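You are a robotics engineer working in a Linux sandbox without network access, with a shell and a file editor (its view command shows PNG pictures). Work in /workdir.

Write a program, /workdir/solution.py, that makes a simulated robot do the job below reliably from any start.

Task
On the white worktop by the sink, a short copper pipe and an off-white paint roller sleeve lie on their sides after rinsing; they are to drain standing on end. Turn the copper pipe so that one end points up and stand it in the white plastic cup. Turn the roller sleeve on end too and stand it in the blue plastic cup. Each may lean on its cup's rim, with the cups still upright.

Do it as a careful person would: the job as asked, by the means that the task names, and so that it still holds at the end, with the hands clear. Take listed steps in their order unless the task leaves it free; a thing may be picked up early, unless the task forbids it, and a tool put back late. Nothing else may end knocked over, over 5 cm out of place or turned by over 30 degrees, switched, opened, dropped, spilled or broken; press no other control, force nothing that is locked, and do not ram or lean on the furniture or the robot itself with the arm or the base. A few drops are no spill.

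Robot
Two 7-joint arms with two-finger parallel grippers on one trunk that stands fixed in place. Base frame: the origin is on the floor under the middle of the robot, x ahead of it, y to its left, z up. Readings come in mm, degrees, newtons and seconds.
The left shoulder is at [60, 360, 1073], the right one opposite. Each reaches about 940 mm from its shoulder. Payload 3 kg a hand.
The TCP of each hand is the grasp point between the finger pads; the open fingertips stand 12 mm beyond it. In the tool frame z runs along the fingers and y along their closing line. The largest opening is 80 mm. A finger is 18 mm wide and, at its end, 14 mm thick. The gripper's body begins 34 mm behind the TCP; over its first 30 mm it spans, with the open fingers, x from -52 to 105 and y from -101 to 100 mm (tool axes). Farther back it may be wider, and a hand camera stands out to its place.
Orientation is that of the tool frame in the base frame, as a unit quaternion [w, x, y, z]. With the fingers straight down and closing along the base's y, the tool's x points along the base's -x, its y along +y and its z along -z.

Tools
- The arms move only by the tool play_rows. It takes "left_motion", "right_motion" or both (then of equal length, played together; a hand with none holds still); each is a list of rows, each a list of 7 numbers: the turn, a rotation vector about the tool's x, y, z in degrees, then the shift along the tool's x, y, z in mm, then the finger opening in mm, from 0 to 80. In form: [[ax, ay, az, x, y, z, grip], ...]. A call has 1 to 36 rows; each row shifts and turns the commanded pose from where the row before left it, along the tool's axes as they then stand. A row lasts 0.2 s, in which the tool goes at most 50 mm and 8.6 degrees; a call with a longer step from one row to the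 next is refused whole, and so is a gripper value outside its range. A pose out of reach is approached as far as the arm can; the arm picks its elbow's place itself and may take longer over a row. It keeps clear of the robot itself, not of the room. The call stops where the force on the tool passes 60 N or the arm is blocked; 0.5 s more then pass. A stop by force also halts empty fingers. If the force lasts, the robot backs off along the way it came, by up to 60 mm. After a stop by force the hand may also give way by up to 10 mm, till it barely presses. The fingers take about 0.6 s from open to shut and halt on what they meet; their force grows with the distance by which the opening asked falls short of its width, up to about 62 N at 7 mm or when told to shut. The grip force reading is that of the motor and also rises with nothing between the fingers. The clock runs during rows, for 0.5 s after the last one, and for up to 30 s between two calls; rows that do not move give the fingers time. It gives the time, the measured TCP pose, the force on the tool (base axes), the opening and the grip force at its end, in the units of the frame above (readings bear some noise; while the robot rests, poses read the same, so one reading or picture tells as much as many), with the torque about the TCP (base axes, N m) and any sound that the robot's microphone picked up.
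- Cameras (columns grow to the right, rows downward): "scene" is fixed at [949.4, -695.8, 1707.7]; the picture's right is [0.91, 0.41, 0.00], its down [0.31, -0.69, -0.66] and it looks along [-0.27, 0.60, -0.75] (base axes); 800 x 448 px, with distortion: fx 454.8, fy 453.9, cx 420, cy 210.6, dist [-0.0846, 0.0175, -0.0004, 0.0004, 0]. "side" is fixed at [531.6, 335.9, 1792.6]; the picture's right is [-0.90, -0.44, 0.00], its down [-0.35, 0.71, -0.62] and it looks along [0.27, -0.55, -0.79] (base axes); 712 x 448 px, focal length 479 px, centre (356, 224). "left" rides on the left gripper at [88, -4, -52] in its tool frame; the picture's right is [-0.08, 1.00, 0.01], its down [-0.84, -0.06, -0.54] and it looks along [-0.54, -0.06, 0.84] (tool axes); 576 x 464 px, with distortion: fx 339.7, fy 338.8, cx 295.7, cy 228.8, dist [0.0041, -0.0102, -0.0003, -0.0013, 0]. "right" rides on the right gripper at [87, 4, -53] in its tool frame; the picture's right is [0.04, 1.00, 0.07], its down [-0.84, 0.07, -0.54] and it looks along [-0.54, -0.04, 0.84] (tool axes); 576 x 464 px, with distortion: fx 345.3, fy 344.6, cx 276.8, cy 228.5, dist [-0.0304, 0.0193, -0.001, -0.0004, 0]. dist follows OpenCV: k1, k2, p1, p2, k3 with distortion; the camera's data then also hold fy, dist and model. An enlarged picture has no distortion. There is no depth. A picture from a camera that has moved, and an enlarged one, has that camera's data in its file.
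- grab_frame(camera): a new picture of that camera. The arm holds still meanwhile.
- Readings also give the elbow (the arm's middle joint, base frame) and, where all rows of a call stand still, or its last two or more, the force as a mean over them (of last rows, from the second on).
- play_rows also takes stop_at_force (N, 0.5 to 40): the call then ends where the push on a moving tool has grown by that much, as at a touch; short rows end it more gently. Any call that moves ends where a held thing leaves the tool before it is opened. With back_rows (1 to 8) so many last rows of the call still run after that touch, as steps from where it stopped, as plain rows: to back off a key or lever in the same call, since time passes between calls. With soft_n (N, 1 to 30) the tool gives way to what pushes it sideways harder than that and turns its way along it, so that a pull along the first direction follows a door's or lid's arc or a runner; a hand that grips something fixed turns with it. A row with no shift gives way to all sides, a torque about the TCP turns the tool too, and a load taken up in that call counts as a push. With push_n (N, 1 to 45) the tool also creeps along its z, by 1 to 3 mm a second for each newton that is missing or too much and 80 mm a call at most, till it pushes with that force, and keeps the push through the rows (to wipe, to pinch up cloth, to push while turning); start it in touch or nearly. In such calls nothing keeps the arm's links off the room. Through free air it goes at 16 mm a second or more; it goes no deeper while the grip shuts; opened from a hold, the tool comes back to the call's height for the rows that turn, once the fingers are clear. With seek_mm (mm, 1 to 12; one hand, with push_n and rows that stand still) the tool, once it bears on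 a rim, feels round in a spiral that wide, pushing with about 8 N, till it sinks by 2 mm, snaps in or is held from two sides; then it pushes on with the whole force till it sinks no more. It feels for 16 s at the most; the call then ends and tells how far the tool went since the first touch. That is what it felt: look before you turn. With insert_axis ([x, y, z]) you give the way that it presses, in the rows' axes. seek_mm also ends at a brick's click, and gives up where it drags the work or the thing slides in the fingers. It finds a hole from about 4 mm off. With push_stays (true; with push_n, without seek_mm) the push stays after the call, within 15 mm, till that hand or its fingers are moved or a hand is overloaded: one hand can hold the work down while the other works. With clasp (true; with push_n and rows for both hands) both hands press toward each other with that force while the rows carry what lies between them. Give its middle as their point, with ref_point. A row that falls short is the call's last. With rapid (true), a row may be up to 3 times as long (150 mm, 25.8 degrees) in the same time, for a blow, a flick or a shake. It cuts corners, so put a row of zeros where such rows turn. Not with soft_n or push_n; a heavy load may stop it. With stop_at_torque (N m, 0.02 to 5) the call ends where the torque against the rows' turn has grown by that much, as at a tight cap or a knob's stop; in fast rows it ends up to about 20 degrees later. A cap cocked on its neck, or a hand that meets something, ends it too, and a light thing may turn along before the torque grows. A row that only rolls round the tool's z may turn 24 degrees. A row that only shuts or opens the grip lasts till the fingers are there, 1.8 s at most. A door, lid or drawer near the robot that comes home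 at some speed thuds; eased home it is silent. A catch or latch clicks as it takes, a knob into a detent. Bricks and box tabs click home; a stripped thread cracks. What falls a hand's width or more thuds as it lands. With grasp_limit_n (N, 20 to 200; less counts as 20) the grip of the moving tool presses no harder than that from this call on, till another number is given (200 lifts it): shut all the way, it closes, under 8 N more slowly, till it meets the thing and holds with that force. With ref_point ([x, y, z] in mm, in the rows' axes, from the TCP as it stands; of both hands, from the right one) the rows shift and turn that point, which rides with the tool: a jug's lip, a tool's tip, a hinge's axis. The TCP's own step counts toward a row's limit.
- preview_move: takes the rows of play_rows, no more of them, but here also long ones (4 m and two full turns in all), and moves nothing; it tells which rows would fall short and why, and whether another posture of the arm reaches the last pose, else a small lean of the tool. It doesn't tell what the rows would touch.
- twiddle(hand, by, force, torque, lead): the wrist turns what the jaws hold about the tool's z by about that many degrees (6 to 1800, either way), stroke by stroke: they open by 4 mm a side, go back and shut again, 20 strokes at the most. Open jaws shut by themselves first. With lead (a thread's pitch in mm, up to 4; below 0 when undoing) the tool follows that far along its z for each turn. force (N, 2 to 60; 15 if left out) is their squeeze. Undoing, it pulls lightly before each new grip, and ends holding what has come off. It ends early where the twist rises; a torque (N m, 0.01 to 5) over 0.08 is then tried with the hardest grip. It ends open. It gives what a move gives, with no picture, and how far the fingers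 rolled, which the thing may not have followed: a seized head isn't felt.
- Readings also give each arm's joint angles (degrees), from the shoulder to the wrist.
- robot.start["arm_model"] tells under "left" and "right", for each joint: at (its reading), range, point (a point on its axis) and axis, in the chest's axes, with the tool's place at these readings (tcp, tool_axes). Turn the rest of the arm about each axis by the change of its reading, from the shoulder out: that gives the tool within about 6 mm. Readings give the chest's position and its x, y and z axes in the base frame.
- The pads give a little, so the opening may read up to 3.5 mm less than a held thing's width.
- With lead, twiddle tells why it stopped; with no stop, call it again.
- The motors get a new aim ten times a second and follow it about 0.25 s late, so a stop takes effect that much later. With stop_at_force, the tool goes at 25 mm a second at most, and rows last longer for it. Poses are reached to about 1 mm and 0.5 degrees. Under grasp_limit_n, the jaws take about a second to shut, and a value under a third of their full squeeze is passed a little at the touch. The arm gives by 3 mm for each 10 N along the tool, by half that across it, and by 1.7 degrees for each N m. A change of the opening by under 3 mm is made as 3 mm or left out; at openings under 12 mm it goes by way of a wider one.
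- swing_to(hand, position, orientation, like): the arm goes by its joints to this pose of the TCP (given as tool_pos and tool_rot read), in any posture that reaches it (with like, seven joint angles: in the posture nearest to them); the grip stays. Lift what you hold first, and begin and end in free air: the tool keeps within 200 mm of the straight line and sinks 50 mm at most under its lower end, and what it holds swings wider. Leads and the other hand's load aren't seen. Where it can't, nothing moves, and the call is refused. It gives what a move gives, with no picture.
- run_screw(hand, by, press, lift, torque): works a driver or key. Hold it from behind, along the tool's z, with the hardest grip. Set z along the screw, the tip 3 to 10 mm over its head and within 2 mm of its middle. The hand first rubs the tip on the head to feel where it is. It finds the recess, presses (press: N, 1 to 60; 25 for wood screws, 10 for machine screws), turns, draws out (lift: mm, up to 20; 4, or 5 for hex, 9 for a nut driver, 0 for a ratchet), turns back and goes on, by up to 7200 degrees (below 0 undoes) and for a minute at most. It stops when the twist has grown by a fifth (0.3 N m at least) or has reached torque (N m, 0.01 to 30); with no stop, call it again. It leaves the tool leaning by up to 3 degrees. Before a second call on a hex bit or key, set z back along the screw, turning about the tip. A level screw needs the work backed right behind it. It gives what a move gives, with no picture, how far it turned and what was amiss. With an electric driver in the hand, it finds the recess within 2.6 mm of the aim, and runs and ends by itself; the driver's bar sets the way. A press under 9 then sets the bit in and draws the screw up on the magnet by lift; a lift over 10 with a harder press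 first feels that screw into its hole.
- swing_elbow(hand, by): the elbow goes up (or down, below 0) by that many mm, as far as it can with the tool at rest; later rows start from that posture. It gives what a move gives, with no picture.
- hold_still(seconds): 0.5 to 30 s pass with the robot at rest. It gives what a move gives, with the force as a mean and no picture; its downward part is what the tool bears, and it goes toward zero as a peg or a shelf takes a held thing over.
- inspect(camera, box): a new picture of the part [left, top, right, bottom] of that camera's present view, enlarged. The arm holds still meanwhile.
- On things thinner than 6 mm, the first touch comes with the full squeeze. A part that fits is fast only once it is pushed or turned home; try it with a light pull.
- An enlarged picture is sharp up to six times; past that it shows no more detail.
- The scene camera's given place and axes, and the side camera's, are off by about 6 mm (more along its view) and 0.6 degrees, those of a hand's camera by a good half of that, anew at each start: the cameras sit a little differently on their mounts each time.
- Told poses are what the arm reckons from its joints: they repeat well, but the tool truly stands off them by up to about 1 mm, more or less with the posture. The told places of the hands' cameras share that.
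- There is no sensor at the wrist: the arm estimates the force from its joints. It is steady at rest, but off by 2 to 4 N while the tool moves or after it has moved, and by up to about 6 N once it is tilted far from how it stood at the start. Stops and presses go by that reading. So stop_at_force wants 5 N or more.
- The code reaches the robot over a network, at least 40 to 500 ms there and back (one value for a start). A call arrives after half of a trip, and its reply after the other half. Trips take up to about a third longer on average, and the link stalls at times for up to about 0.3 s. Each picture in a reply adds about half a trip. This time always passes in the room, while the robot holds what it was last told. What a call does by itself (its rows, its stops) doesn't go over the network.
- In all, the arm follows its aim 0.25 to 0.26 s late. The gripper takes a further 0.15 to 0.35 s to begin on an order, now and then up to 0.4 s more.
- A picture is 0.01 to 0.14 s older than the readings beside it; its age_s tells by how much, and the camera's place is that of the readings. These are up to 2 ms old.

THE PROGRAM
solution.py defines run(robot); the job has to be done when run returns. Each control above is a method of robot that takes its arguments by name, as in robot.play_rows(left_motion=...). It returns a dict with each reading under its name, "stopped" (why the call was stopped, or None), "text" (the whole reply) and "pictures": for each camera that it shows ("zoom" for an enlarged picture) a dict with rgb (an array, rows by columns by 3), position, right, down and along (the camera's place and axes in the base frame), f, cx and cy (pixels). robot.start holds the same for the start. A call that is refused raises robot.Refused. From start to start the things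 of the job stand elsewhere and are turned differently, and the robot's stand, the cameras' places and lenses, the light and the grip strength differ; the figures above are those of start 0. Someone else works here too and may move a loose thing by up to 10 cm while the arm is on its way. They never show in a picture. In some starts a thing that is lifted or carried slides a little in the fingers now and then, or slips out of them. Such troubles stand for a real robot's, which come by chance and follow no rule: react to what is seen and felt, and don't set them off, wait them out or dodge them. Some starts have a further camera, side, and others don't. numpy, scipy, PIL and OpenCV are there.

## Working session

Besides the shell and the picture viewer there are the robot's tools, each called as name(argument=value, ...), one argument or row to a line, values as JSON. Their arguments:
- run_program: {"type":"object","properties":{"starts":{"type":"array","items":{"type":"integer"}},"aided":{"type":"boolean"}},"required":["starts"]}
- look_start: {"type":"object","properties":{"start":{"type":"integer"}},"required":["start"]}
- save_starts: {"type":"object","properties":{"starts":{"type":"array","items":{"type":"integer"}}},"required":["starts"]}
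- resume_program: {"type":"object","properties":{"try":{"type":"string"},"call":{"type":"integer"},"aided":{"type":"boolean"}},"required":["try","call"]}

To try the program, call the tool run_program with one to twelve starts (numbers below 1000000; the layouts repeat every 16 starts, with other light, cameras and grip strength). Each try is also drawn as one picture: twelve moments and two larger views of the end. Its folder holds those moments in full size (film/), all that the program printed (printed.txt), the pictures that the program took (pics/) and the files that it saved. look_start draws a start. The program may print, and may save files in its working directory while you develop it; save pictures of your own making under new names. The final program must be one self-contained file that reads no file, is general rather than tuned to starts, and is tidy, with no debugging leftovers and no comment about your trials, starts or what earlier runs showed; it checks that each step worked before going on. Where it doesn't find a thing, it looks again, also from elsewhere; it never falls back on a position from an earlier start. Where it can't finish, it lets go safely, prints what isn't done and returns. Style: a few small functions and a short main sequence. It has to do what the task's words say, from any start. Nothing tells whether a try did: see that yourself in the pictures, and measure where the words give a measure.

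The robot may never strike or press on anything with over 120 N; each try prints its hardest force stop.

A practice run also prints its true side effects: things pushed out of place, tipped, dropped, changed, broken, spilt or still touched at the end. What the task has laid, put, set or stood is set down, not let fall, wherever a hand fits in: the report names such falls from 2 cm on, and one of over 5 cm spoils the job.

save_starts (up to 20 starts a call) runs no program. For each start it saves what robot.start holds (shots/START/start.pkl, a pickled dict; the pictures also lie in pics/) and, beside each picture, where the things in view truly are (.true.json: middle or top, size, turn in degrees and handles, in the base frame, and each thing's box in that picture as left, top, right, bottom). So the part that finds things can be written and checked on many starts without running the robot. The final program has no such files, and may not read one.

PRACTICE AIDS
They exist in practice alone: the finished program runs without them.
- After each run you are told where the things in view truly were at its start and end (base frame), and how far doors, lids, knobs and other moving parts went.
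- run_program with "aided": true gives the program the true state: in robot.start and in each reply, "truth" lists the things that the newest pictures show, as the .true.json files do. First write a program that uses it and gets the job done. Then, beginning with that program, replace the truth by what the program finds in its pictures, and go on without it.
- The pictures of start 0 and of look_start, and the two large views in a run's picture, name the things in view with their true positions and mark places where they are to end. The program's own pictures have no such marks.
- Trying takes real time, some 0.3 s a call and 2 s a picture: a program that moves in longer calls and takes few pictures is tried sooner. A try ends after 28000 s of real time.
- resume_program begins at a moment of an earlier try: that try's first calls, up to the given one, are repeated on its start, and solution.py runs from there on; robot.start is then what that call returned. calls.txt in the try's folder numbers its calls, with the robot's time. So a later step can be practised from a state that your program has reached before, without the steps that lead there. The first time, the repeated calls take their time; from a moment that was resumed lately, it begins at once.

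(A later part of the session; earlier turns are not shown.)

```bash
cd /workdir && python3 -c "
import json,glob,pickle
for i in range(20):
    T={}
    for f in glob.glob(f'shots/{i}/pics/*.true.json'):
        for t in json.load(open(f))['things']: T[t['name']]=t
    s=pickle.load(open(f'shots/{i}/start.pkl','rb'))
    print(i, list(s['pictures']), s['chest position'])
    for n in sorted(T):
        t=T[n]
        if 'size' in t: print('   ',n[:12],t.get('centre'),t['size'] if i>15 else '',t['yaw'],t['foot_top_z'][0])
        else: print('   ',t)
"
```

```text
0 ['scene', 'right', 'left', 'side'] [-0.1, 0.2, 1073.1]
    blue mixing  [883.0, 19.0, 948.0]  -109.0 913.0
    copper ferru [774.0, -121.0, 926.0]  -96.0 913.0
    mini roller  [677.0, 48.0, 928.0]  -26.0 913.0
    open soap pa [796.0, 136.0, 928.0]  148.0 913.0
    white mixing [975.0, -325.0, 948.0]  -171.0 913.0
1 ['scene', 'right', 'left', 'side'] [0.1, 0.1, 1073.1]
    blue mixing  [914.0, 37.0, 949.0]  32.0 913.0
    copper ferru [644.0, -129.0, 926.0]  -5.0 913.0
    mini roller  [650.0, 146.0, 929.0]  49.0 913.0
    white mixing [769.0, -118.0, 949.0]  1.0 913.0
2 ['scene', 'right', 'left', 'side'] [0.0, 0.2, 1072.8]
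    blue mixing  [697.0, 10.0, 947.0]  61.0 912.0
    copper ferru [685.0, -84.0, 925.0]  -160.0 912.0
    mini roller  [745.0, 161.0, 928.0]  180.0 912.0
    white mixing [950.0, -98.0, 947.0]  -132.0 912.0
3 ['scene', 'right', 'left', 'side'] [-0.1, -0.1, 1073.0]
    blue mixing  [476.0, -695.0, 936.0]  -109.0 901.0
    copper ferru [388.0, -600.0, 914.0]  178.0 901.0
    mini roller  [648.0, -374.0, 917.0]  51.0 901.0
    white mixing [569.0, -877.0, 936.0]  -172.0 901.0
4 ['scene', 'right', 'left', 'side'] [0.0, -0.1, 1073.1]
    blue mixing  [847.0, -26.0, 953.0]  72.0 918.0
    copper ferru [668.0, -174.0, 931.0]  113.0 918.0
    mini roller  [693.0, 14.0, 934.0]  102.0 918.0
    white mixing [842.0, -255.0, 953.0]  61.0 918.0
5 ['scene', 'right', 'left', 'side'] [-0.1, 0.1, 1073.1]
    blue mixing  [900.0, 31.0, 954.0]  -98.0 918.0
    copper ferru [790.0, -242.0, 931.0]  116.0 918.0
    mini roller  [673.0, 5.0, 934.0]  -4.0 918.0
    white mixing [859.0, -61.0, 954.0]  179.0 918.0
6 ['scene', 'right', 'left', 'side'] [-0.0, 0.1, 1073.1]
    blue mixing  [799.0, -506.0, 936.0]  119.0 901.0
    copper ferru [440.0, -485.0, 914.0]  -168.0 901.0
    {'name': 'green hand towel', 'centre': [728.0, -771.0, 1317.0], 'corners': [[798.0, -677.0, 1384.0], [640.0, -842.0, 1272.0], [648.0, -866.0, 1256.0], [818.0, -708.0, 1275.0]], 'top_z': 1424.0, 'own_corners': [[649.0, -864.0, 1211.0], [817.0, -709.0, 1213.0], [796.0, -683.0, 1207.0], [641.0, -840.0, 1210.0]], 'lies_open': 0.08}
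    mini roller  [570.0, -348.0, 917.0]  153.0 901.0
    open soap pa [695.0, -414.0, 916.0]  113.0 901.0
    white mixing [612.0, -486.0, 936.0]  124.0 901.0
7 ['scene', 'right', 'left', 'side'] [0.0, 0.0, 1072.9]
    blue mixing  [907.0, 295.0, 949.0]  94.0 914.0
    copper ferru [683.0, -3.0, 927.0]  -147.0 914.0
    mini roller  [672.0, 113.0, 930.0]  -57.0 914.0
    white mixing [936.0, -94.0, 949.0]  -56.0 914.0
8 ['scene', 'right', 'left', 'side'] [0.1, 0.0, 1072.9]
    blue mixing  [867.0, 74.0, 945.0]  75.0 910.0
    copper ferru [722.0, -148.0, 923.0]  51.0 910.0
    mini roller  [650.0, 177.0, 926.0]  25.0 910.0
    open soap pa [775.0, 274.0, 925.0]  -158.0 910.0
    white mixing [708.0, 53.0, 945.0]  -89.0 910.0
9 ['scene', 'right', 'left', 'side'] [0.0, 0.0, 1073.0]
    blue mixing  [789.0, 78.0, 946.0]  164.0 911.0
    copper ferru [709.0, -86.0, 924.0]  3.0 911.0
    copper hide  [608.0, 534.0, 891.0]  111.0 850.0
    mini roller  [678.0, 122.0, 926.0]  144.0 911.0
    open soap pa [800.0, 218.0, 926.0]  -159.0 911.0
    white mixing [781.0, -216.0, 946.0]  172.0 911.0
10 ['scene', 'right', 'left', 'side'] [-0.2, 0.0, 1073.1]
    blue mixing  [701.0, 6.0, 950.0]  177.0 915.0
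    copper ferru [758.0, -160.0, 928.0]  128.0 915.0
    mini roller  [676.0, 116.0, 930.0]  -115.0 915.0
    open soap pa [745.0, 267.0, 930.0]  170.0 915.0
    white mixing [923.0, -167.0, 950.0]  49.0 915.0
11 ['scene', 'right', 'left', 'side'] [0.1, -0.0, 1072.9]
    blue mixing  [871.0, -484.0, 937.0]  7.0 902.0
    copper ferru [512.0, -495.0, 915.0]  68.0 902.0
    mini roller  [636.0, -367.0, 918.0]  12.0 902.0
    white mixing [577.0, -833.0, 937.0]  -158.0 902.0
12 ['scene', 'right', 'left', 'side'] [0.1, 0.0, 1073.0]
    blue mixing  [883.0, -33.0, 953.0]  -33.0 917.0
    copper ferru [714.0, -113.0, 930.0]  31.0 917.0
    mini roller  [738.0, 88.0, 933.0]  -85.0 917.0
    open soap pa [810.0, 245.0, 932.0]  -179.0 917.0
    white mixing [912.0, -185.0, 953.0]  -2.0 917.0
13 ['scene', 'right', 'left', 'side'] [-0.1, -0.1, 1072.9]
    blue mixing  [798.0, -67.0, 948.0]  -9.0 913.0
    copper ferru [600.0, -164.0, 926.0]  -179.0 913.0
    copper hide  [599.0, 434.0, 893.0]  103.0 852.0
    mini roller  [640.0, 31.0, 929.0]  12.0 913.0
    open soap pa [823.0, 116.0, 928.0]  -129.0 913.0
    white mixing [965.0, -352.0, 948.0]  -30.0 913.0
14 ['scene', 'right', 'left', 'side'] [-0.0, -0.1, 1072.9]
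    blue mixing  [912.0, -18.0, 943.0]  -178.0 908.0
    copper ferru [748.0, -77.0, 921.0]  159.0 908.0
    mini roller  [732.0, 53.0, 924.0]  128.0 908.0
    white mixing [871.0, -224.0, 943.0]  137.0 908.0
15 ['scene', 'right', 'left', 'side'] [0.1, 0.0, 1072.9]
    blue mixing  [895.0, -48.0, 947.0]  70.0 912.0
    copper ferru [833.0, -278.0, 925.0]  4.0 912.0
    copper hide  [697.0, 428.0, 892.0]  101.0 851.0
    mini roller  [716.0, 21.0, 927.0]  47.0 912.0
    open soap pa [820.0, 132.0, 927.0]  179.0 912.0
    white mixing [953.0, -317.0, 947.0]  53.0 912.0
16 ['scene', 'right', 'left', 'side'] [-0.0, -0.0, 1073.0]
    blue mixing  [883.0, 20.0, 948.0] [72.0, 70.0, 70.0] -109.0 913.0
    copper ferru [774.0, -120.0, 926.0] [120.0, 26.0, 26.0] -96.0 913.0
    mini roller  [677.0, 49.0, 928.0] [100.0, 31.0, 31.0] -26.0 913.0
    open soap pa [796.0, 137.0, 928.0] [81.0, 81.0, 30.0] 148.0 913.0
    white mixing [975.0, -325.0, 948.0] [72.0, 70.0, 70.0] -171.0 913.0
17 ['scene', 'right', 'left', 'side'] [-0.1, -0.1, 1073.0]
    blue mixing  [914.0, 37.0, 949.0] [72.0, 70.0, 70.0] 32.0 913.0
    copper ferru [644.0, -129.0, 926.0] [120.0, 26.0, 26.0] -5.0 913.0
    mini roller  [650.0, 146.0, 929.0] [100.0, 31.0, 31.0] 49.0 913.0
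    white mixing [769.0, -118.0, 949.0] [72.0, 70.0, 70.0] 1.0 913.0
18 ['scene', 'right', 'left', 'side'] [-0.0, -0.1, 1073.1]
    blue mixing  [697.0, 10.0, 947.0] [72.0, 70.0, 70.0] 61.0 912.0
    copper ferru [685.0, -84.0, 925.0] [120.0, 26.0, 26.0] -160.0 912.0
    mini roller  [745.0, 161.0, 928.0] [100.0, 31.0, 31.0] 180.0 912.0
    white mixing [950.0, -98.0, 947.0] [72.0, 70.0, 70.0] -132.0 912.0
19 ['scene', 'right', 'left', 'side'] [-0.1, 0.0, 1073.2]
    blue mixing  [476.0, -695.0, 936.0] [72.0, 70.0, 70.0] -109.0 901.0
    copper ferru [388.0, -600.0, 914.0] [120.0, 26.0, 26.0] 178.0 901.0
    mini roller  [648.0, -374.0, 917.0] [100.0, 31.0, 31.0] 51.0 901.0
    white mixing [569.0, -877.0, 936.0] [72.0, 70.0, 70.0] -172.0 901.0
```

```bash
mkdir -p /workdir/dev && cd /workdir && cat > solution.py <<'EOF'
import pickle, time
import numpy as np
from scipy.spatial.transform import Rotation as Rot

def proj(p, X):
    d = np.asarray(X, float) - p['position']
    x, y, z = d @ p['right'], d @ p['down'], d @ p['along']
    x, y = x / z, y / z
    k = p.get('dist', np.zeros(5)); r2 = x*x+y*y; g = 1+k[0]*r2+k[1]*r2*r2
    return np.array([p['f']*x*g+p['cx'], p.get('fy', p['f'])*y*g+p['cy']])

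def run(robot):
    log = []
    s = robot.start
    print([m for m in dir(robot) if not m.startswith('_')])
    T = {t['name']: t for t in (s['truth']['things'] if isinstance(s['truth'], dict) else s['truth'])}
    def call(name, **k):
        t0 = time.time()
        try:
            r = getattr(robot, name)(**k)
        except robot.Refused as e:
            print(name, 'REFUSED', e); return None
        log.append((name, k, r))
        print('==', name, round(time.time()-t0, 1), r.get('t'), r['stopped'], list(r['pictures']) if 'pictures' in r else None)
        return r
    def zoom(cam, X, h):
        u, v = proj(s['pictures'][cam], X)
        return call('inspect', camera=cam, box=[int(u-h), int(v-h), int(u+h), int(v+h)])
    for n in ['white mixing cup', 'blue mixing cup', 'mini roller sleeve', 'copper ferrule pipe']:
        r = zoom('scene', T[n]['centre'], 40)
    print(r['text']); print({k: v for k, v in r['pictures']['zoom'].items() if k != 'rgb'}, r['pictures']['zoom']['rgb'].shape)
    def quat(R):
        q = Rot.from_matrix(R).as_quat(); return [q[3], q[0], q[1], q[2]]
    R0 = np.diag([-1., 1, -1])
    r = call('swing_to', hand='right', position=[700, -150, 1200], orientation=quat(Rot.from_euler('y', 15, degrees=True).as_matrix() @ R0))
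    print(r['text'])
    r = call('grab_frame', camera='right'); print(r['text'])
    zoom('scene', [690, -150, 1260], 110); zoom('side', [690, -150, 1260], 110)
    r = call('play_rows', right_motion=[[0, 0, -20, 0, 0, 0, 80]]*4)
    print(r['text'])
    zoom('scene', [690, -150, 1260], 110); zoom('side', [690, -150, 1260], 110)
    r = call('play_rows', right_motion=[[0, 0, -20, 0, 0, 0, 30]]*4)
    zoom('scene', [690, -150, 1260], 110); zoom('side', [690, -150, 1260], 110)
    r = call('preview_move', right_motion=[[0, 0, 0, 300, 0, 0, 30]])
    print(r['text']); print({k: v for k, v in r.items() if k not in ('text', 'pictures', 'truth')})
    r = call('preview_move', right_motion=[[0, 0, 0, -30, 0, 0, 30]])
    print(r['text'])
    pickle.dump(log, open('log.pkl', 'wb'))
EOF
```

```text
(no output)
```

run_program(
  starts=[0],
  aided=true,
)

```text
start 0: the program crashed; ended at 2 s after 5 calls; force stops 0; side effects: none; picture: runs/002_start0/film.png
truly, at the start (base frame, mm): copper ferrule pipe middle [774.0, -121.0, 926.0], turned -96.0 degrees; white mixing cup middle [975.0, -325.0, 948.0], turned -171.0 degrees; mini roller sleeve middle [677.0, 48.0, 928.0], turned -26.0 degrees; blue mixing cup middle [883.0, 19.0, 948.0], turned -109.0 degrees; open soap paste tin middle [796.0, 136.0, 928.0], turned 148.0 degrees
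truly, at the end (base frame, mm): copper ferrule pipe middle [774.0, -121.0, 926.0], turned -96.0 degrees; white mixing cup middle [975.0, -325.0, 948.0], turned -171.0 degrees; mini roller sleeve middle [677.0, 48.0, 928.0], turned -26.0 degrees; blue mixing cup middle [883.0, 19.0, 948.0], turned -109.0 degrees; open soap paste tin middle [796.0, 136.0, 928.0], turned 148.0 degrees
['Refused', 'start']
== inspect 0.8 None None ['zoom']
== inspect 0.9 None None ['zoom']
== inspect 0.9 None None ['zoom']
== inspect 0.9 None None ['zoom']
5.57 times; it has an f, cx and cy of its own
{'position': array([ 949.4, -695.8, 1707.7]), 'right': array([0.9139, 0.4059, 0.    ]), 'down': array([ 0.3058, -0.6885, -0.6576]), 'along': array([-0.2669,  0.601 , -0.7534]), 'f': 2532.1, 'cx': 215.3, 'cy': 58.9, 'age_s': 0.119} (448, 800, 3)
swing_to REFUSED it found no way there; nothing moved
Traceback (most recent call last):
  File "solution.py", line 36, in run
    print(r['text'])
          ~^^^^^^^^
TypeError: 'NoneType' object is not subscriptable
```

```bash
cd /workdir && ls runs/002_start0 runs/002_start0/pics && cat runs/002_start0/calls.txt && python3 -c "
import cv2,glob,numpy as np
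f=sorted(glob.glob('runs/002_start0/pics/*zoom*.png'))
ims=[cv2.imread(x)[:,176:624] for x in f]
cv2.imwrite('pics/a.png',np.vstack([np.hstack(ims[:2]),np.hstack(ims[2:4])]))"
```

```text
runs/002_start0:
calls.txt
film
film.png
pics
printed.txt
solution.py

runs/002_start0/pics:
000_left.json
000_left.png
000_right.json
000_right.png
000_scene.json
000_scene.png
000_side.json
000_side.png
001_zoom.json
001_zoom.png
002_zoom.json
002_zoom.png
003_zoom.json
003_zoom.png
004_zoom.json
004_zoom.png
1 0.2 s inspect
2 0.7 s inspect
3 1.3 s inspect
4 1.8 s inspect
```

View /workdir/pics/a.png

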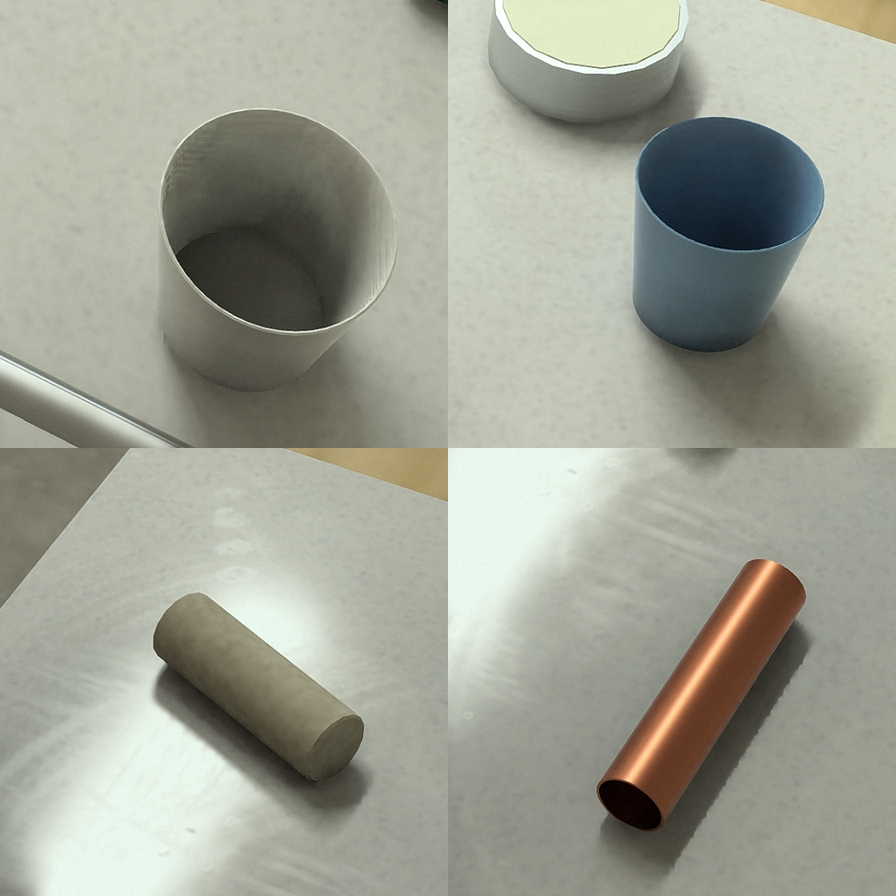

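```bash
cd /workdir && cat > dev/kin0.py <<'EOF'
import pickle, time
import numpy as np
from scipy.spatial.transform import Rotation as Rot

class Arm:
    def __init__(self, start, side):
        m = start['arm_model'][side]
        C, c = np.array(start['chest axes']).T, np.array(start['chest position'])
        self.side = side
        self.zero = np.radians(m['at'])
        self.low, self.high = np.radians(m['range']).T
        self.points = np.array(m['point']) @ C.T + c
        self.axes = np.array(m['axis']) @ C.T
        self.axes /= np.linalg.norm(self.axes, axis=1)[:, None]
        self.tcp = C @ m['tcp'] + c
        self.tool = Rot.from_matrix(C @ np.array(m['tool_axes']).T).as_matrix()

    def forward(self, q):
        q = np.atleast_2d(q)
        R, t = np.broadcast_to(np.eye(3), (len(q), 3, 3)), np.zeros((len(q), 3))
        points, axes = [], []
        for p, a, d in zip(self.points, self.axes, (q - self.zero).T):
            points.append(R @ p + t); axes.append(R @ a)
            K = np.cross(np.eye(3), a)
            R = R @ (np.eye(3) + np.sin(d)[:, None, None] * K + (1 - np.cos(d))[:, None, None] * (K @ K))
            t = points[-1] - R @ p
        return R @ self.tcp + t, R @ self.tool, np.stack(points, 1), np.stack(axes, 1)

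    def inverse(self, P, R, q, steps=40):
        q = np.array(q, float)
        for _ in range(steps):
            p, r, pts, ax = self.forward(q)
            e = np.hstack([(P - p) / 300, Rot.from_matrix(R @ r.transpose(0, 2, 1)).as_rotvec()])
            J = np.concatenate([np.cross(ax, p[:, None] - pts) / 300, ax], 2)
            dq = (J @ np.linalg.solve(J.transpose(0, 2, 1) @ J + (1e-4 + .02*(e*e).sum(1))[:, None, None] * np.eye(6), e[..., None]))[..., 0]
            q = np.clip(q + dq, self.low + .05, self.high - .05)
        return q, np.linalg.norm(e, axis=1)

def quat(R):
    q = Rot.from_matrix(R).as_quat(); return [q[3], q[0], q[1], q[2]]
def rotm(q):
    return Rot.from_quat([q[1], q[2], q[3], q[0]]).as_matrix()
def proj(p, X):
    d = np.asarray(X, float) - p['position']
    x, y, z = d @ p['right'], d @ p['down'], d @ p['along']
    x, y = x / z, y / z
    k = p.get('dist', np.zeros(5)); r2 = x*x+y*y; g = 1+k[0]*r2+k[1]*r2*r2
    return np.stack([p['f']*(x*g+2*k[2]*x*y+k[3]*(r2+2*x*x))+p['cx'], p.get('fy', p['f'])*(y*g+k[2]*(r2+2*y*y)+2*k[3]*x*y)+p['cy']], -1)
def E(ax, d): return Rot.from_euler(ax, d, degrees=True).as_matrix()
R0 = np.diag([-1., 1, -1])
EOF
cat dev/kin0.py > solution.py; cat >> solution.py <<'EOF'

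def run(robot):
    log = []
    s = robot.start
    np.set_printoptions(precision=1, suppress=True)
    A = Arm(s, 'right')
    def call(name, **k):
        t0 = time.time()
        try:
            r = getattr(robot, name)(**k)
        except robot.Refused as e:
            print(name, 'REFUSED', e); return None
        log.append((name, k, r))
        if name != 'inspect':
            print('==', name, round(time.time()-t0, 1), r.get('t'), r['stopped'], list(r['pictures']) if 'pictures' in r else None, r.get('right_tool_pos'), r.get('right_joint angles'))
        if 'right_joint angles' in r: print('   fk', A.forward(np.radians(r['right_joint angles']))[0][0])
        return r
    def zoom(cam, X, h):
        u, v = proj(s['pictures'][cam], X)
        return call('inspect', camera=cam, box=[int(u-h), int(v-h), int(u+h), int(v+h)])
    r = call('swing_to', hand='left', position=[450, 400, 1250], orientation=quat(R0))
    X = [730, -200, 1100]; Y = [730, -200, 1170]
    r = call('swing_to', hand='right', position=X, orientation=quat(R0))
    print(r['text'])
    r = call('grab_frame', camera='right'); print(r['text'])
    zoom('scene', Y, 100); zoom('side', Y, 100)
    r = call('play_rows', right_motion=[[0, 0, 15, 0, 0, 0, 80]]*4)
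    print(r['text'])
    zoom('scene', Y, 100); zoom('side', Y, 100)
    r = call('play_rows', right_motion=[[0, 0, -20, 0, 0, 0, 30]]*9)
    zoom('scene', Y, 100); zoom('side', Y, 100)
    r = call('preview_move', right_motion=[[0, 0, 0, -200, 300, 0, 30]])
    print(r['text']); print({k: v for k, v in r.items() if k not in ('text', 'pictures', 'truth')})
    r = call('preview_move', right_motion=[[0, 0, 0, -30, 0, 0, 30]])
    print(r['text'])
    # side view of the right hand by the left camera
    r = call('swing_to', hand='right', position=[550, -150, 1100], orientation=quat(R0))
    Rl = E('z', -90) @ E('y', -57) @ R0
    r = call('swing_to', hand='left', position=[530, 130, 1190], orientation=quat(Rl))
    call('grab_frame', camera='left')
    call('inspect', camera='left', box=[150, 120, 440, 350])
    r = call('play_rows', right_motion=[[0, 0, -22.5, 0, 0, 0, 50]]*4)
    call('grab_frame', camera='left')
    call('inspect', camera='left', box=[150, 120, 440, 350])
    pickle.dump(log, open('log.pkl', 'wb'))
EOF
```

```text
(no output)
```

run_program(
  starts=[0],
  aided=true,
)

```text
start 0: the program ran to its end; ended at 24 s after 20 calls; force stops 0; side effects: none; picture: runs/003_start0/film.png
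truly, at the start (base frame, mm): copper ferrule pipe middle [774.0, -121.0, 926.0], turned -96.0 degrees; white mixing cup middle [975.0, -325.0, 948.0], turned -171.0 degrees; mini roller sleeve middle [677.0, 48.0, 928.0], turned -26.0 degrees; blue mixing cup middle [883.0, 19.0, 948.0], turned -109.0 degrees; open soap paste tin middle [796.0, 136.0, 928.0], turned 148.0 degrees
truly, at the end (base frame, mm): copper ferrule pipe middle [774.0, -121.0, 926.0], turned -96.0 degrees; white mixing cup middle [975.0, -325.0, 948.0], turned -171.0 degrees; mini roller sleeve middle [677.0, 48.0, 928.0], turned -26.0 degrees; blue mixing cup middle [883.0, 19.0, 948.0], turned -109.0 degrees; open soap paste tin middle [796.0, 136.0, 928.0], turned 148.0 degrees; copper hide glue kettle middle [657.0, 462.0, 893.0], turned 104.0 degrees
6, 0.6, 75.3, 13.2]
   fk [ 730.3 -200.9 1099.7]
t: 4.3
left_tool_pos: [450.2, 400.0, 1250.0]
left_tool_rot: [-0.002, 0.002, 1.0, 0.001]
left_force: [-2.3, 2.9, 2.2]
left_wrist_torque: [-0.33, -0.35, -0.02]
left_gripper_width: 80.0
left_finger_force: 0.1
left_joint angles: [21.2, -31.5, -19.7, 121.1, -10.2, 89.2, 4.2]
left_elbow: [-21.9, 422.1, 1383.0]
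right_tool_pos: [730.8, -200.3, 1100.0]
right_tool_rot: [0.0, 0.001, 1.0, 0.001]
right_force: [-0.9, -0.3, -0.1]
right_wrist_torque: [0.03, -0.15, 0.11]
right_gripper_width: 80.0
right_finger_force: 0.0
right_joint angles: [14.1, 25.1, -1.0, 79.6, 0.6, 75.3, 13.2]
right_elbow: [263.0, -310.0, 1324.0]
chest position: [-0.1, 0.2, 1073.1]
chest axes: [[1.0, 0.0001, 0.0], [-0.0001, 1.0, 0.0], [0.0, 0.0, 1.0]]
== grab_frame 0.8 None None ['right'] None None
taken
== play_rows 1.7 7.6 None [] [729.8, -200.2, 1100.0] [20.2, 25.0, -8.7, 80.0, 3.8, 75.0, 71.9]
   fk [ 729.7 -200.2 1100.6]
t: 7.6
left_tool_pos: [450.3, 399.8, 1249.9]
left_tool_rot: [-0.002, 0.002, 1.0, 0.001]
left_force: [-1.6, 2.6, 1.9]
left_wrist_torque: [-0.31, -0.29, -0.01]
left_gripper_width: 80.0
left_finger_force: 0.0
left_joint angles: [21.2, -31.5, -19.7, 121.1, -10.2, 89.2, 4.2]
left_elbow: [-21.9, 422.1, 1383.0]
right_tool_pos: [729.8, -200.2, 1100.0]
right_tool_rot: [0.002, 0.504, 0.864, 0.001]
right_force: [-0.5, -1.0, -0.6]
right_wrist_torque: [0.16, -0.05, -0.08]
right_gripper_width: 80.0
right_finger_force: 0.1
right_joint angles: [20.2, 25.0, -8.7, 80.0, 3.8, 75.0, 71.9]
right_elbow: [259.2, -300.0, 1325.1]
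right joints allow a turn about the tool's z of: [50.0, -290.0]
chest position: [-0.1, 0.1, 1073.1]
chest axes: [[1.0, 0.0, 0.0], [0.0, 1.0, 0.0001], [0.0, -0.0001, 1.0]]
== play_rows 2.6 11.3 None [] [730.0, -200.2, 1100.3] [1.5, 25.8, 15.6, 79.4, -7.3, 75.9, -102.9]
   fk [ 729.6 -200.2 1100.6]
== preview_move 0.5 None None [] None None
every row is in reach
{'stopped': None, 'every row is in reach': ''}
== preview_move 0.4 None None [] None None
every row is in reach
== swing_to 3.8 17.1 None [] [550.2, -150.5, 1100.0] [11.3, -3.8, 11.6, 118.7, 0.9, 64.9, 22.4]
   fk [ 550.1 -150.3 1099.7]
== swing_to 3.5 20.3 None [] [549.9, -150.3, 1100.1] [11.3, -3.9, 11.6, 118.7, 0.9, 64.9, 22.3]
   fk [ 550.  -150.3 1100.6]
== grab_frame 1.2 None None ['left'] None None
== play_rows 1.8 23.1 None [] [550.2, -150.4, 1099.9] [13.7, -3.8, 9.2, 118.7, 0.8, 65.0, -67.8]
   fk [ 549.9 -150.7 1099.8]
== grab_frame 1.2 None None ['left'] None None
```

```bash
cd /workdir && ls runs/003_start0 runs/003_start0/pics/*.png && python3 -c "
import cv2,glob,numpy as np
f=sorted(glob.glob('runs/003_start0/pics/*zoom*.png'))
ims=[cv2.imread(x) for x in f]
c=[i[:,i.shape[1]//2-224:i.shape[1]//2+224] for i in ims[:6]]
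cv2.imwrite('pics/a.png',np.vstack([np.hstack(c[0::2]),np.hstack(c[1::2])]))
f=sorted(glob.glob('runs/003_start0/pics/*left*.png'))[1:]+sorted(glob.glob('runs/003_start0/pics/*right*.png'))[1:]
l=[cv2.imread(x) for x in f]
cv2.imwrite('pics/b.png',np.vstack([np.hstack(l[:2]),np.hstack([ims[6],l[2]])]))
"
```

```text
runs/003_start0/pics/000_left.png
runs/003_start0/pics/000_right.png
runs/003_start0/pics/000_scene.png
runs/003_start0/pics/000_side.png
runs/003_start0/pics/003_right.png
runs/003_start0/pics/004_zoom.png
runs/003_start0/pics/006_zoom.png
runs/003_start0/pics/008_zoom.png
runs/003_start0/pics/009_zoom.png
runs/003_start0/pics/012_zoom.png
runs/003_start0/pics/013_zoom.png
runs/003_start0/pics/019_left.png
runs/003_start0/pics/020_zoom.png
runs/003_start0/pics/023_left.png
runs/003_start0/pics/024_zoom.png

runs/003_start0:
calls.txt
film
film.png
log.pkl
pics
printed.txt
solution.pyTraceback (most recent call last):
  File "<string>", line 9, in <module>
    cv2.imwrite('pics/b.png',np.vstack([np.hstack(l[:2]),np.hstack([ims[6],l[2]])]))
                                                         ~~~~~~~~~^^^^^^^^^^^^^^^
    return _nx.concatenate(arrs, 1, dtype=dtype, casting=casting)
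           ~~~~~~~~~~~~~~~^^^^^^^^^^^^^^^^^^^^^^^^^^^^^^^^^^^^^^^
ValueError: all the input array dimensions except for the concatenation axis must match exactly, but along dimension 0, the array at index 0 has size 461 and the array at index 1 has size 464
```

View /workdir/pics/a.png

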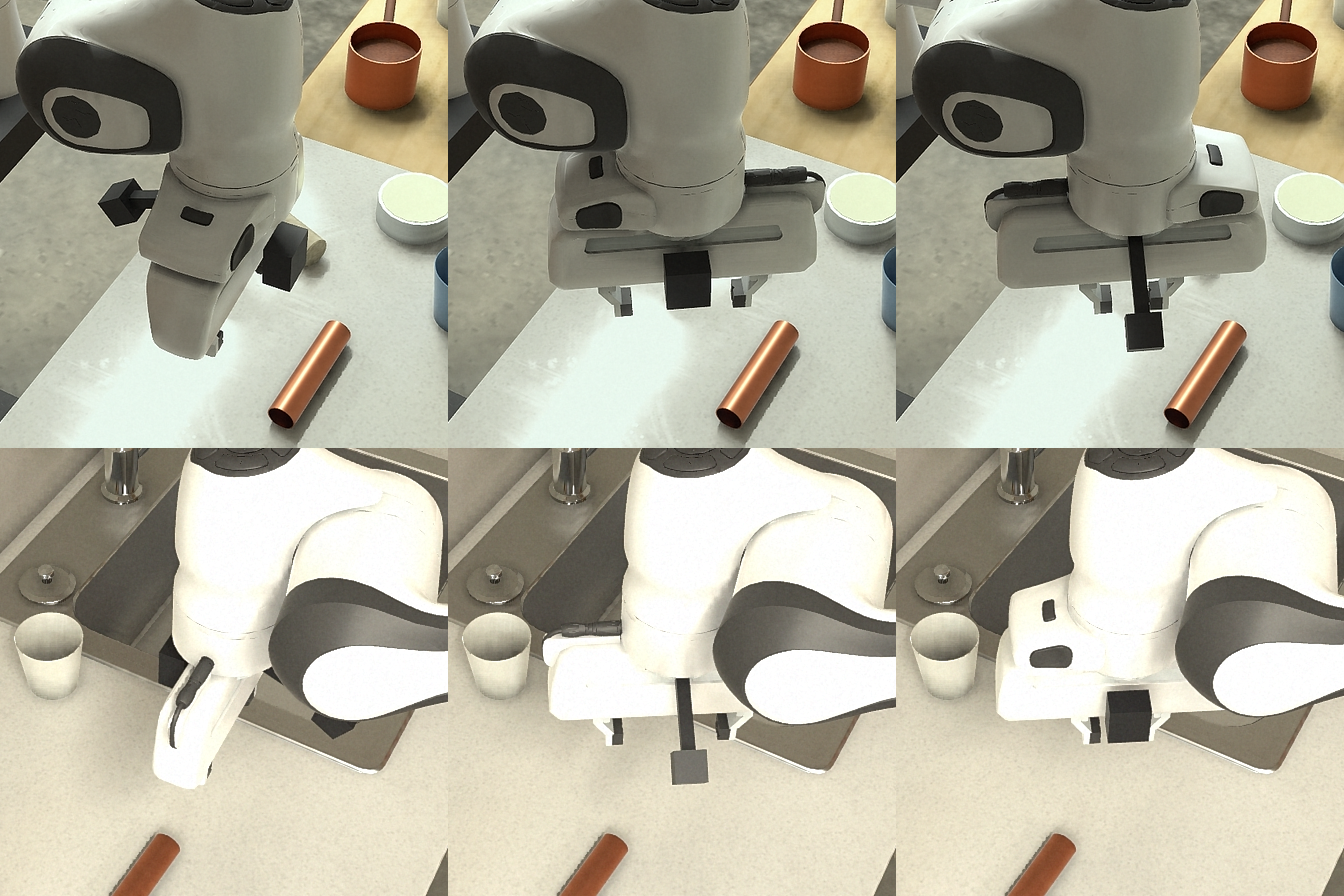

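View /workdir/pics/b.png

```text
The path /workdir/pics/b.png does not exist. Please provide a valid path.
```

```bash
cd /workdir && cat > dev/t1.py <<'EOF'
import sys; sys.path.insert(0,'dev')
from kin0 import *
import cv2
log=pickle.load(open('runs/003_start0/log.pkl','rb'))
out=[]; k=0
for n,a,r in log:
    if 'right_tool_pos' in r: P=np.array(r['right_tool_pos']); R=rotm(r['right_tool_rot'])
    if n=='grab_frame' and a['camera']=='left':
        p=r['pictures']['left']; im=cv2.resize(p['rgb'][:,:,::-1],None,fx=2,fy=2)
        for u in range(-120,121,20):
            for z in range(-200,21,20):
                X=P+R@([u,0,z] if k==0 else [0,u,z])
                c=tuple(((proj(p,X))*2).astype(int).tolist()); cv2.circle(im,c,2,(0,0,255) if u==0 or z==0 else (0,255,0),-1)
        out.append(im[:800,200:1000]); k+=1
cv2.imwrite('pics/b.png',np.hstack(out))
EOF
python3 dev/t1.py
```

```text
(no output)
```

View /workdir/pics/b.png

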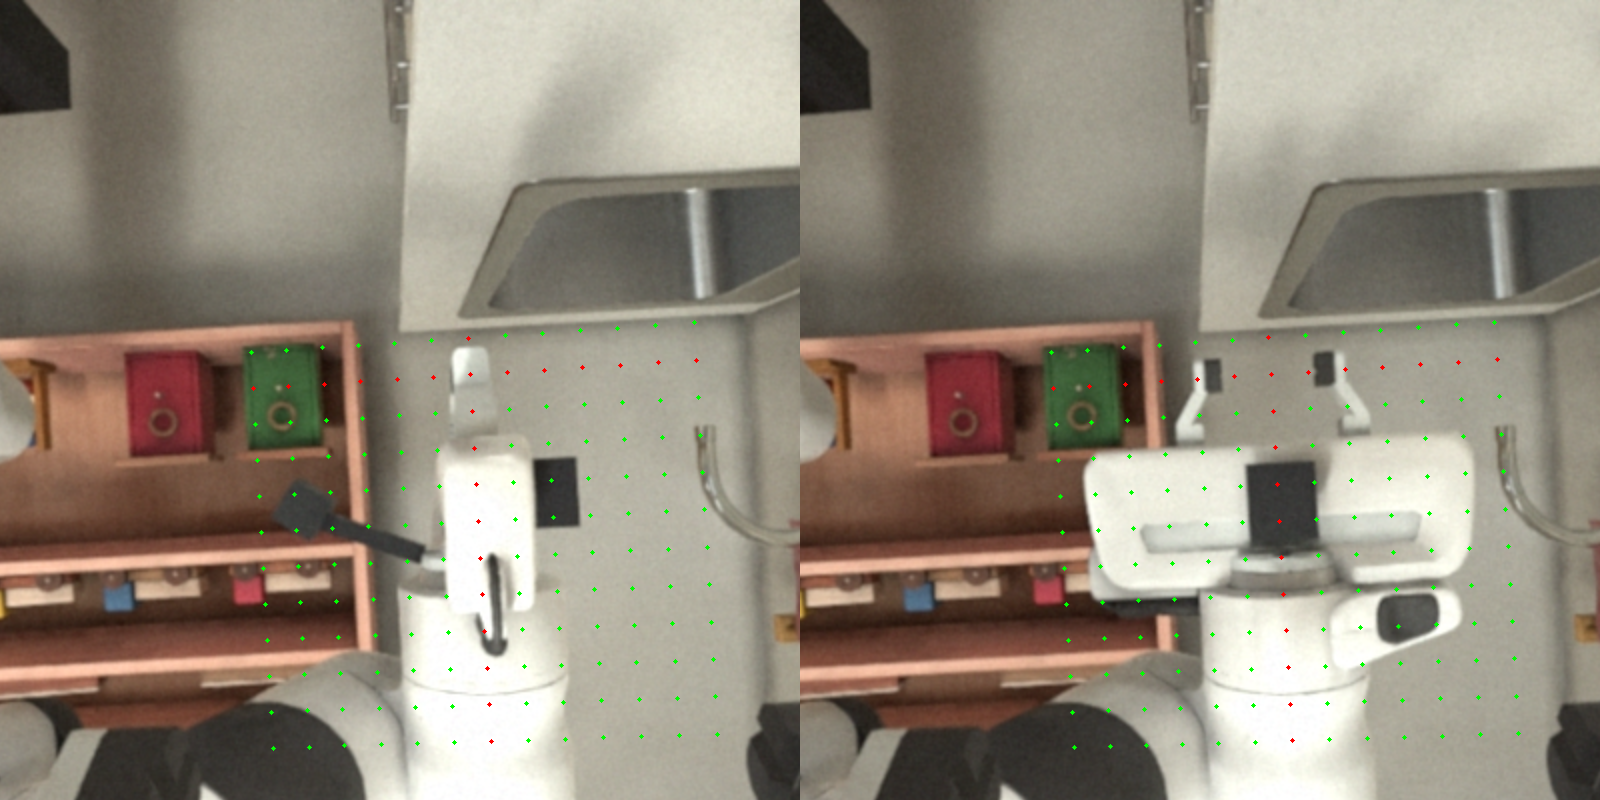

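```bash
cd /workdir && cat > dev/t2.py <<'EOF'
import sys; sys.path.insert(0,'dev')
from kin0 import *
np.set_printoptions(precision=1, suppress=True, linewidth=150)
s=pickle.load(open('shots/0/start.pkl','rb'))
A=Arm(s,'right')
q=np.radians([[14.1, 25.1, -1.0, 79.6, 0.6, 75.3, 13.2]])
P,R,_,_=A.forward(q)
for a in range(0,61,5): q,e=A.inverse(P,R@E('z',a),q,5)
print(np.degrees(q))
for a in range(60,-121,-5): q,e=A.inverse(P,R@E('z',a),q,5)
print(np.degrees(q))
for i in range(20):
    s=pickle.load(open(f'shots/{i}/start.pkl','rb')); o=[]
    for h in ('left','right'):
        p=s['pictures'][h]; R=rotm(s[h+'_tool_rot']); al=R.T@p['along']
        o+=[R.T@(p['position']-s[h+'_tool_pos']), np.degrees(np.arcsin(al[:2])), p['f'], p['rgb'].shape[:2]]
    p=s['pictures']['scene']
    print(i,*o, p['f'], (p['position']+p['along']*(910-p['position'][2])/p['along'][2])[:2])
EOF
python3 dev/t2.py
```

```text
[[20.2 25.3 -8.8 79.6  4.1 75.4 71.3]]
[[   1.9   25.7   14.7   79.6   -6.4   75.5 -103. ]]
0 [ 87.7  -4.  -51.4] [-32.5  -3.3] 339.7 (464, 576) [ 86.6   2.9 -54.3] [-32.6  -2.2] 345.3 (464, 576) 454.8 [666.8 -59.5]
1 [ 90.8   0.1 -51.9] [-32.8  -2.4] 355.3 (464, 576) [ 94.6  -5.4 -55.2] [-30.1  -0.1] 355.6 (464, 576) 548.0 [ 538.2 -171.9]
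2 [ 86.9  -6.  -48.9] [-31.6  -0.1] 343.2 (464, 576) [ 86.9  -6.4 -50.5] [-37.6   1.7] 313.1 (464, 576) 462.2 [ 584.4 -199.5]
3 [ 88.5  -2.  -52. ] [-37.9   2. ] 370.0 (464, 576) [ 86.    2.2 -53.1] [-31.5  -1.5] 334.0 (464, 576) 549.7 [ 238.5 -572.3]
4 [ 85.3  -6.2 -49.8] [-37.5   0.6] 372.4 (464, 576) [ 84.2   0.4 -50.6] [-38.   -0.1] 365.0 (464, 576) 527.9 [ 589.  -340.7]
5 [ 83.3   0.2 -49.5] [-32.3   1.5] 348.5 (464, 576) [ 85.8   0.2 -53.8] [-30.5   3.5] 307.4 (464, 576) 548.6 [ 484.  -270.9]
6 [ 85.1  -5.8 -49. ] [-31.8   0.9] 347.3 (464, 576) [ 88.3   5.6 -50.9] [-31.2  -1.5] 352.8 (464, 576) 559.0 [ 265.7 -448. ]
7 [ 90.8   5.  -47.6] [-35.9  -0.6] 334.4 (464, 576) [ 87.9  -2.7 -49.3] [-31.1  -0.3] 313.7 (464, 576) 475.2 [625.1 -99. ]
8 [ 88.1   5.6 -52.4] [-32.4   3.9] 321.2 (464, 576) [ 88.3   2.6 -50.2] [-38.4   0.9] 361.5 (464, 576) 550.7 [ 538.6 -213.6]
9 [ 88.4  -4.7 -51.4] [-39.   -1.9] 311.7 (464, 576) [ 90.3   0.6 -48.5] [-38.6   3.8] 333.3 (464, 576) 502.5 [597.9 112.4]
10 [ 83.5   5.5 -46.6] [-37.3   1.5] 295.8 (464, 576) [ 88.3   1.2 -53.2] [-33.2   1.3] 307.8 (464, 576) 452.7 [566.   59.5]
11 [ 87.1   0.  -48.4] [-31.5   0.3] 361.8 (464, 576) [ 87.1   4.7 -51.7] [-35.4   0.8] 307.7 (464, 576) 502.6 [ 366.5 -655.2]
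12 [ 94.    5.9 -51.9] [-31.4  -0.5] 351.9 (464, 576) [ 87.7  -3.9 -49.2] [-39.    3.7] 341.5 (464, 576) 481.2 [549.8 141.7]
13 [ 94.   -0.6 -50.9] [-34.    0.4] 310.2 (464, 576) [ 87.2  -4.9 -54.7] [-29.9  -0.6] 348.4 (464, 576) 570.3 [723.9 -54. ]
14 [ 87.2  -4.7 -53.1] [-30.2  -0. ] 333.2 (464, 576) [ 84.8   2.3 -49.8] [-38.7   0.7] 304.0 (464, 576) 556.3 [ 551.6 -361.4]
15 [ 88.9   4.5 -46.9] [-35.    2.3] 301.4 (464, 576) [ 90.5   3.7 -53.3] [-38.6  -0.9] 322.6 (464, 576) 507.0 [ 689.2 -321.2]
16 [ 86.4  -5.7 -49.7] [-38.3   1.3] 291.8 (464, 576) [ 91.9   0.6 -50.4] [-30.3  -3.7] 300.2 (464, 576) 481.7 [652.7  61.6]
17 [ 91.    1.5 -48.4] [-38.7  -2.7] 306.2 (464, 576) [ 88.3   3.9 -54.9] [-32.   -2.5] 289.3 (464, 576) 581.7 [619.7 232.7]
18 [ 85.1  -5.3 -47.9] [-37.9  -3.1] 316.9 (464, 576) [ 91.4   1.5 -52.8] [-37.8  -0.9] 351.5 (464, 576) 540.9 [718.4 272.1]
19 [ 89.7   0.7 -50.3] [-30.8  -2. ] 303.0 (464, 576) [ 92.9  -5.8 -52.2] [-30.8  -3.1] 355.4 (464, 576) 576.0 [ 658.8 -415.6]
```

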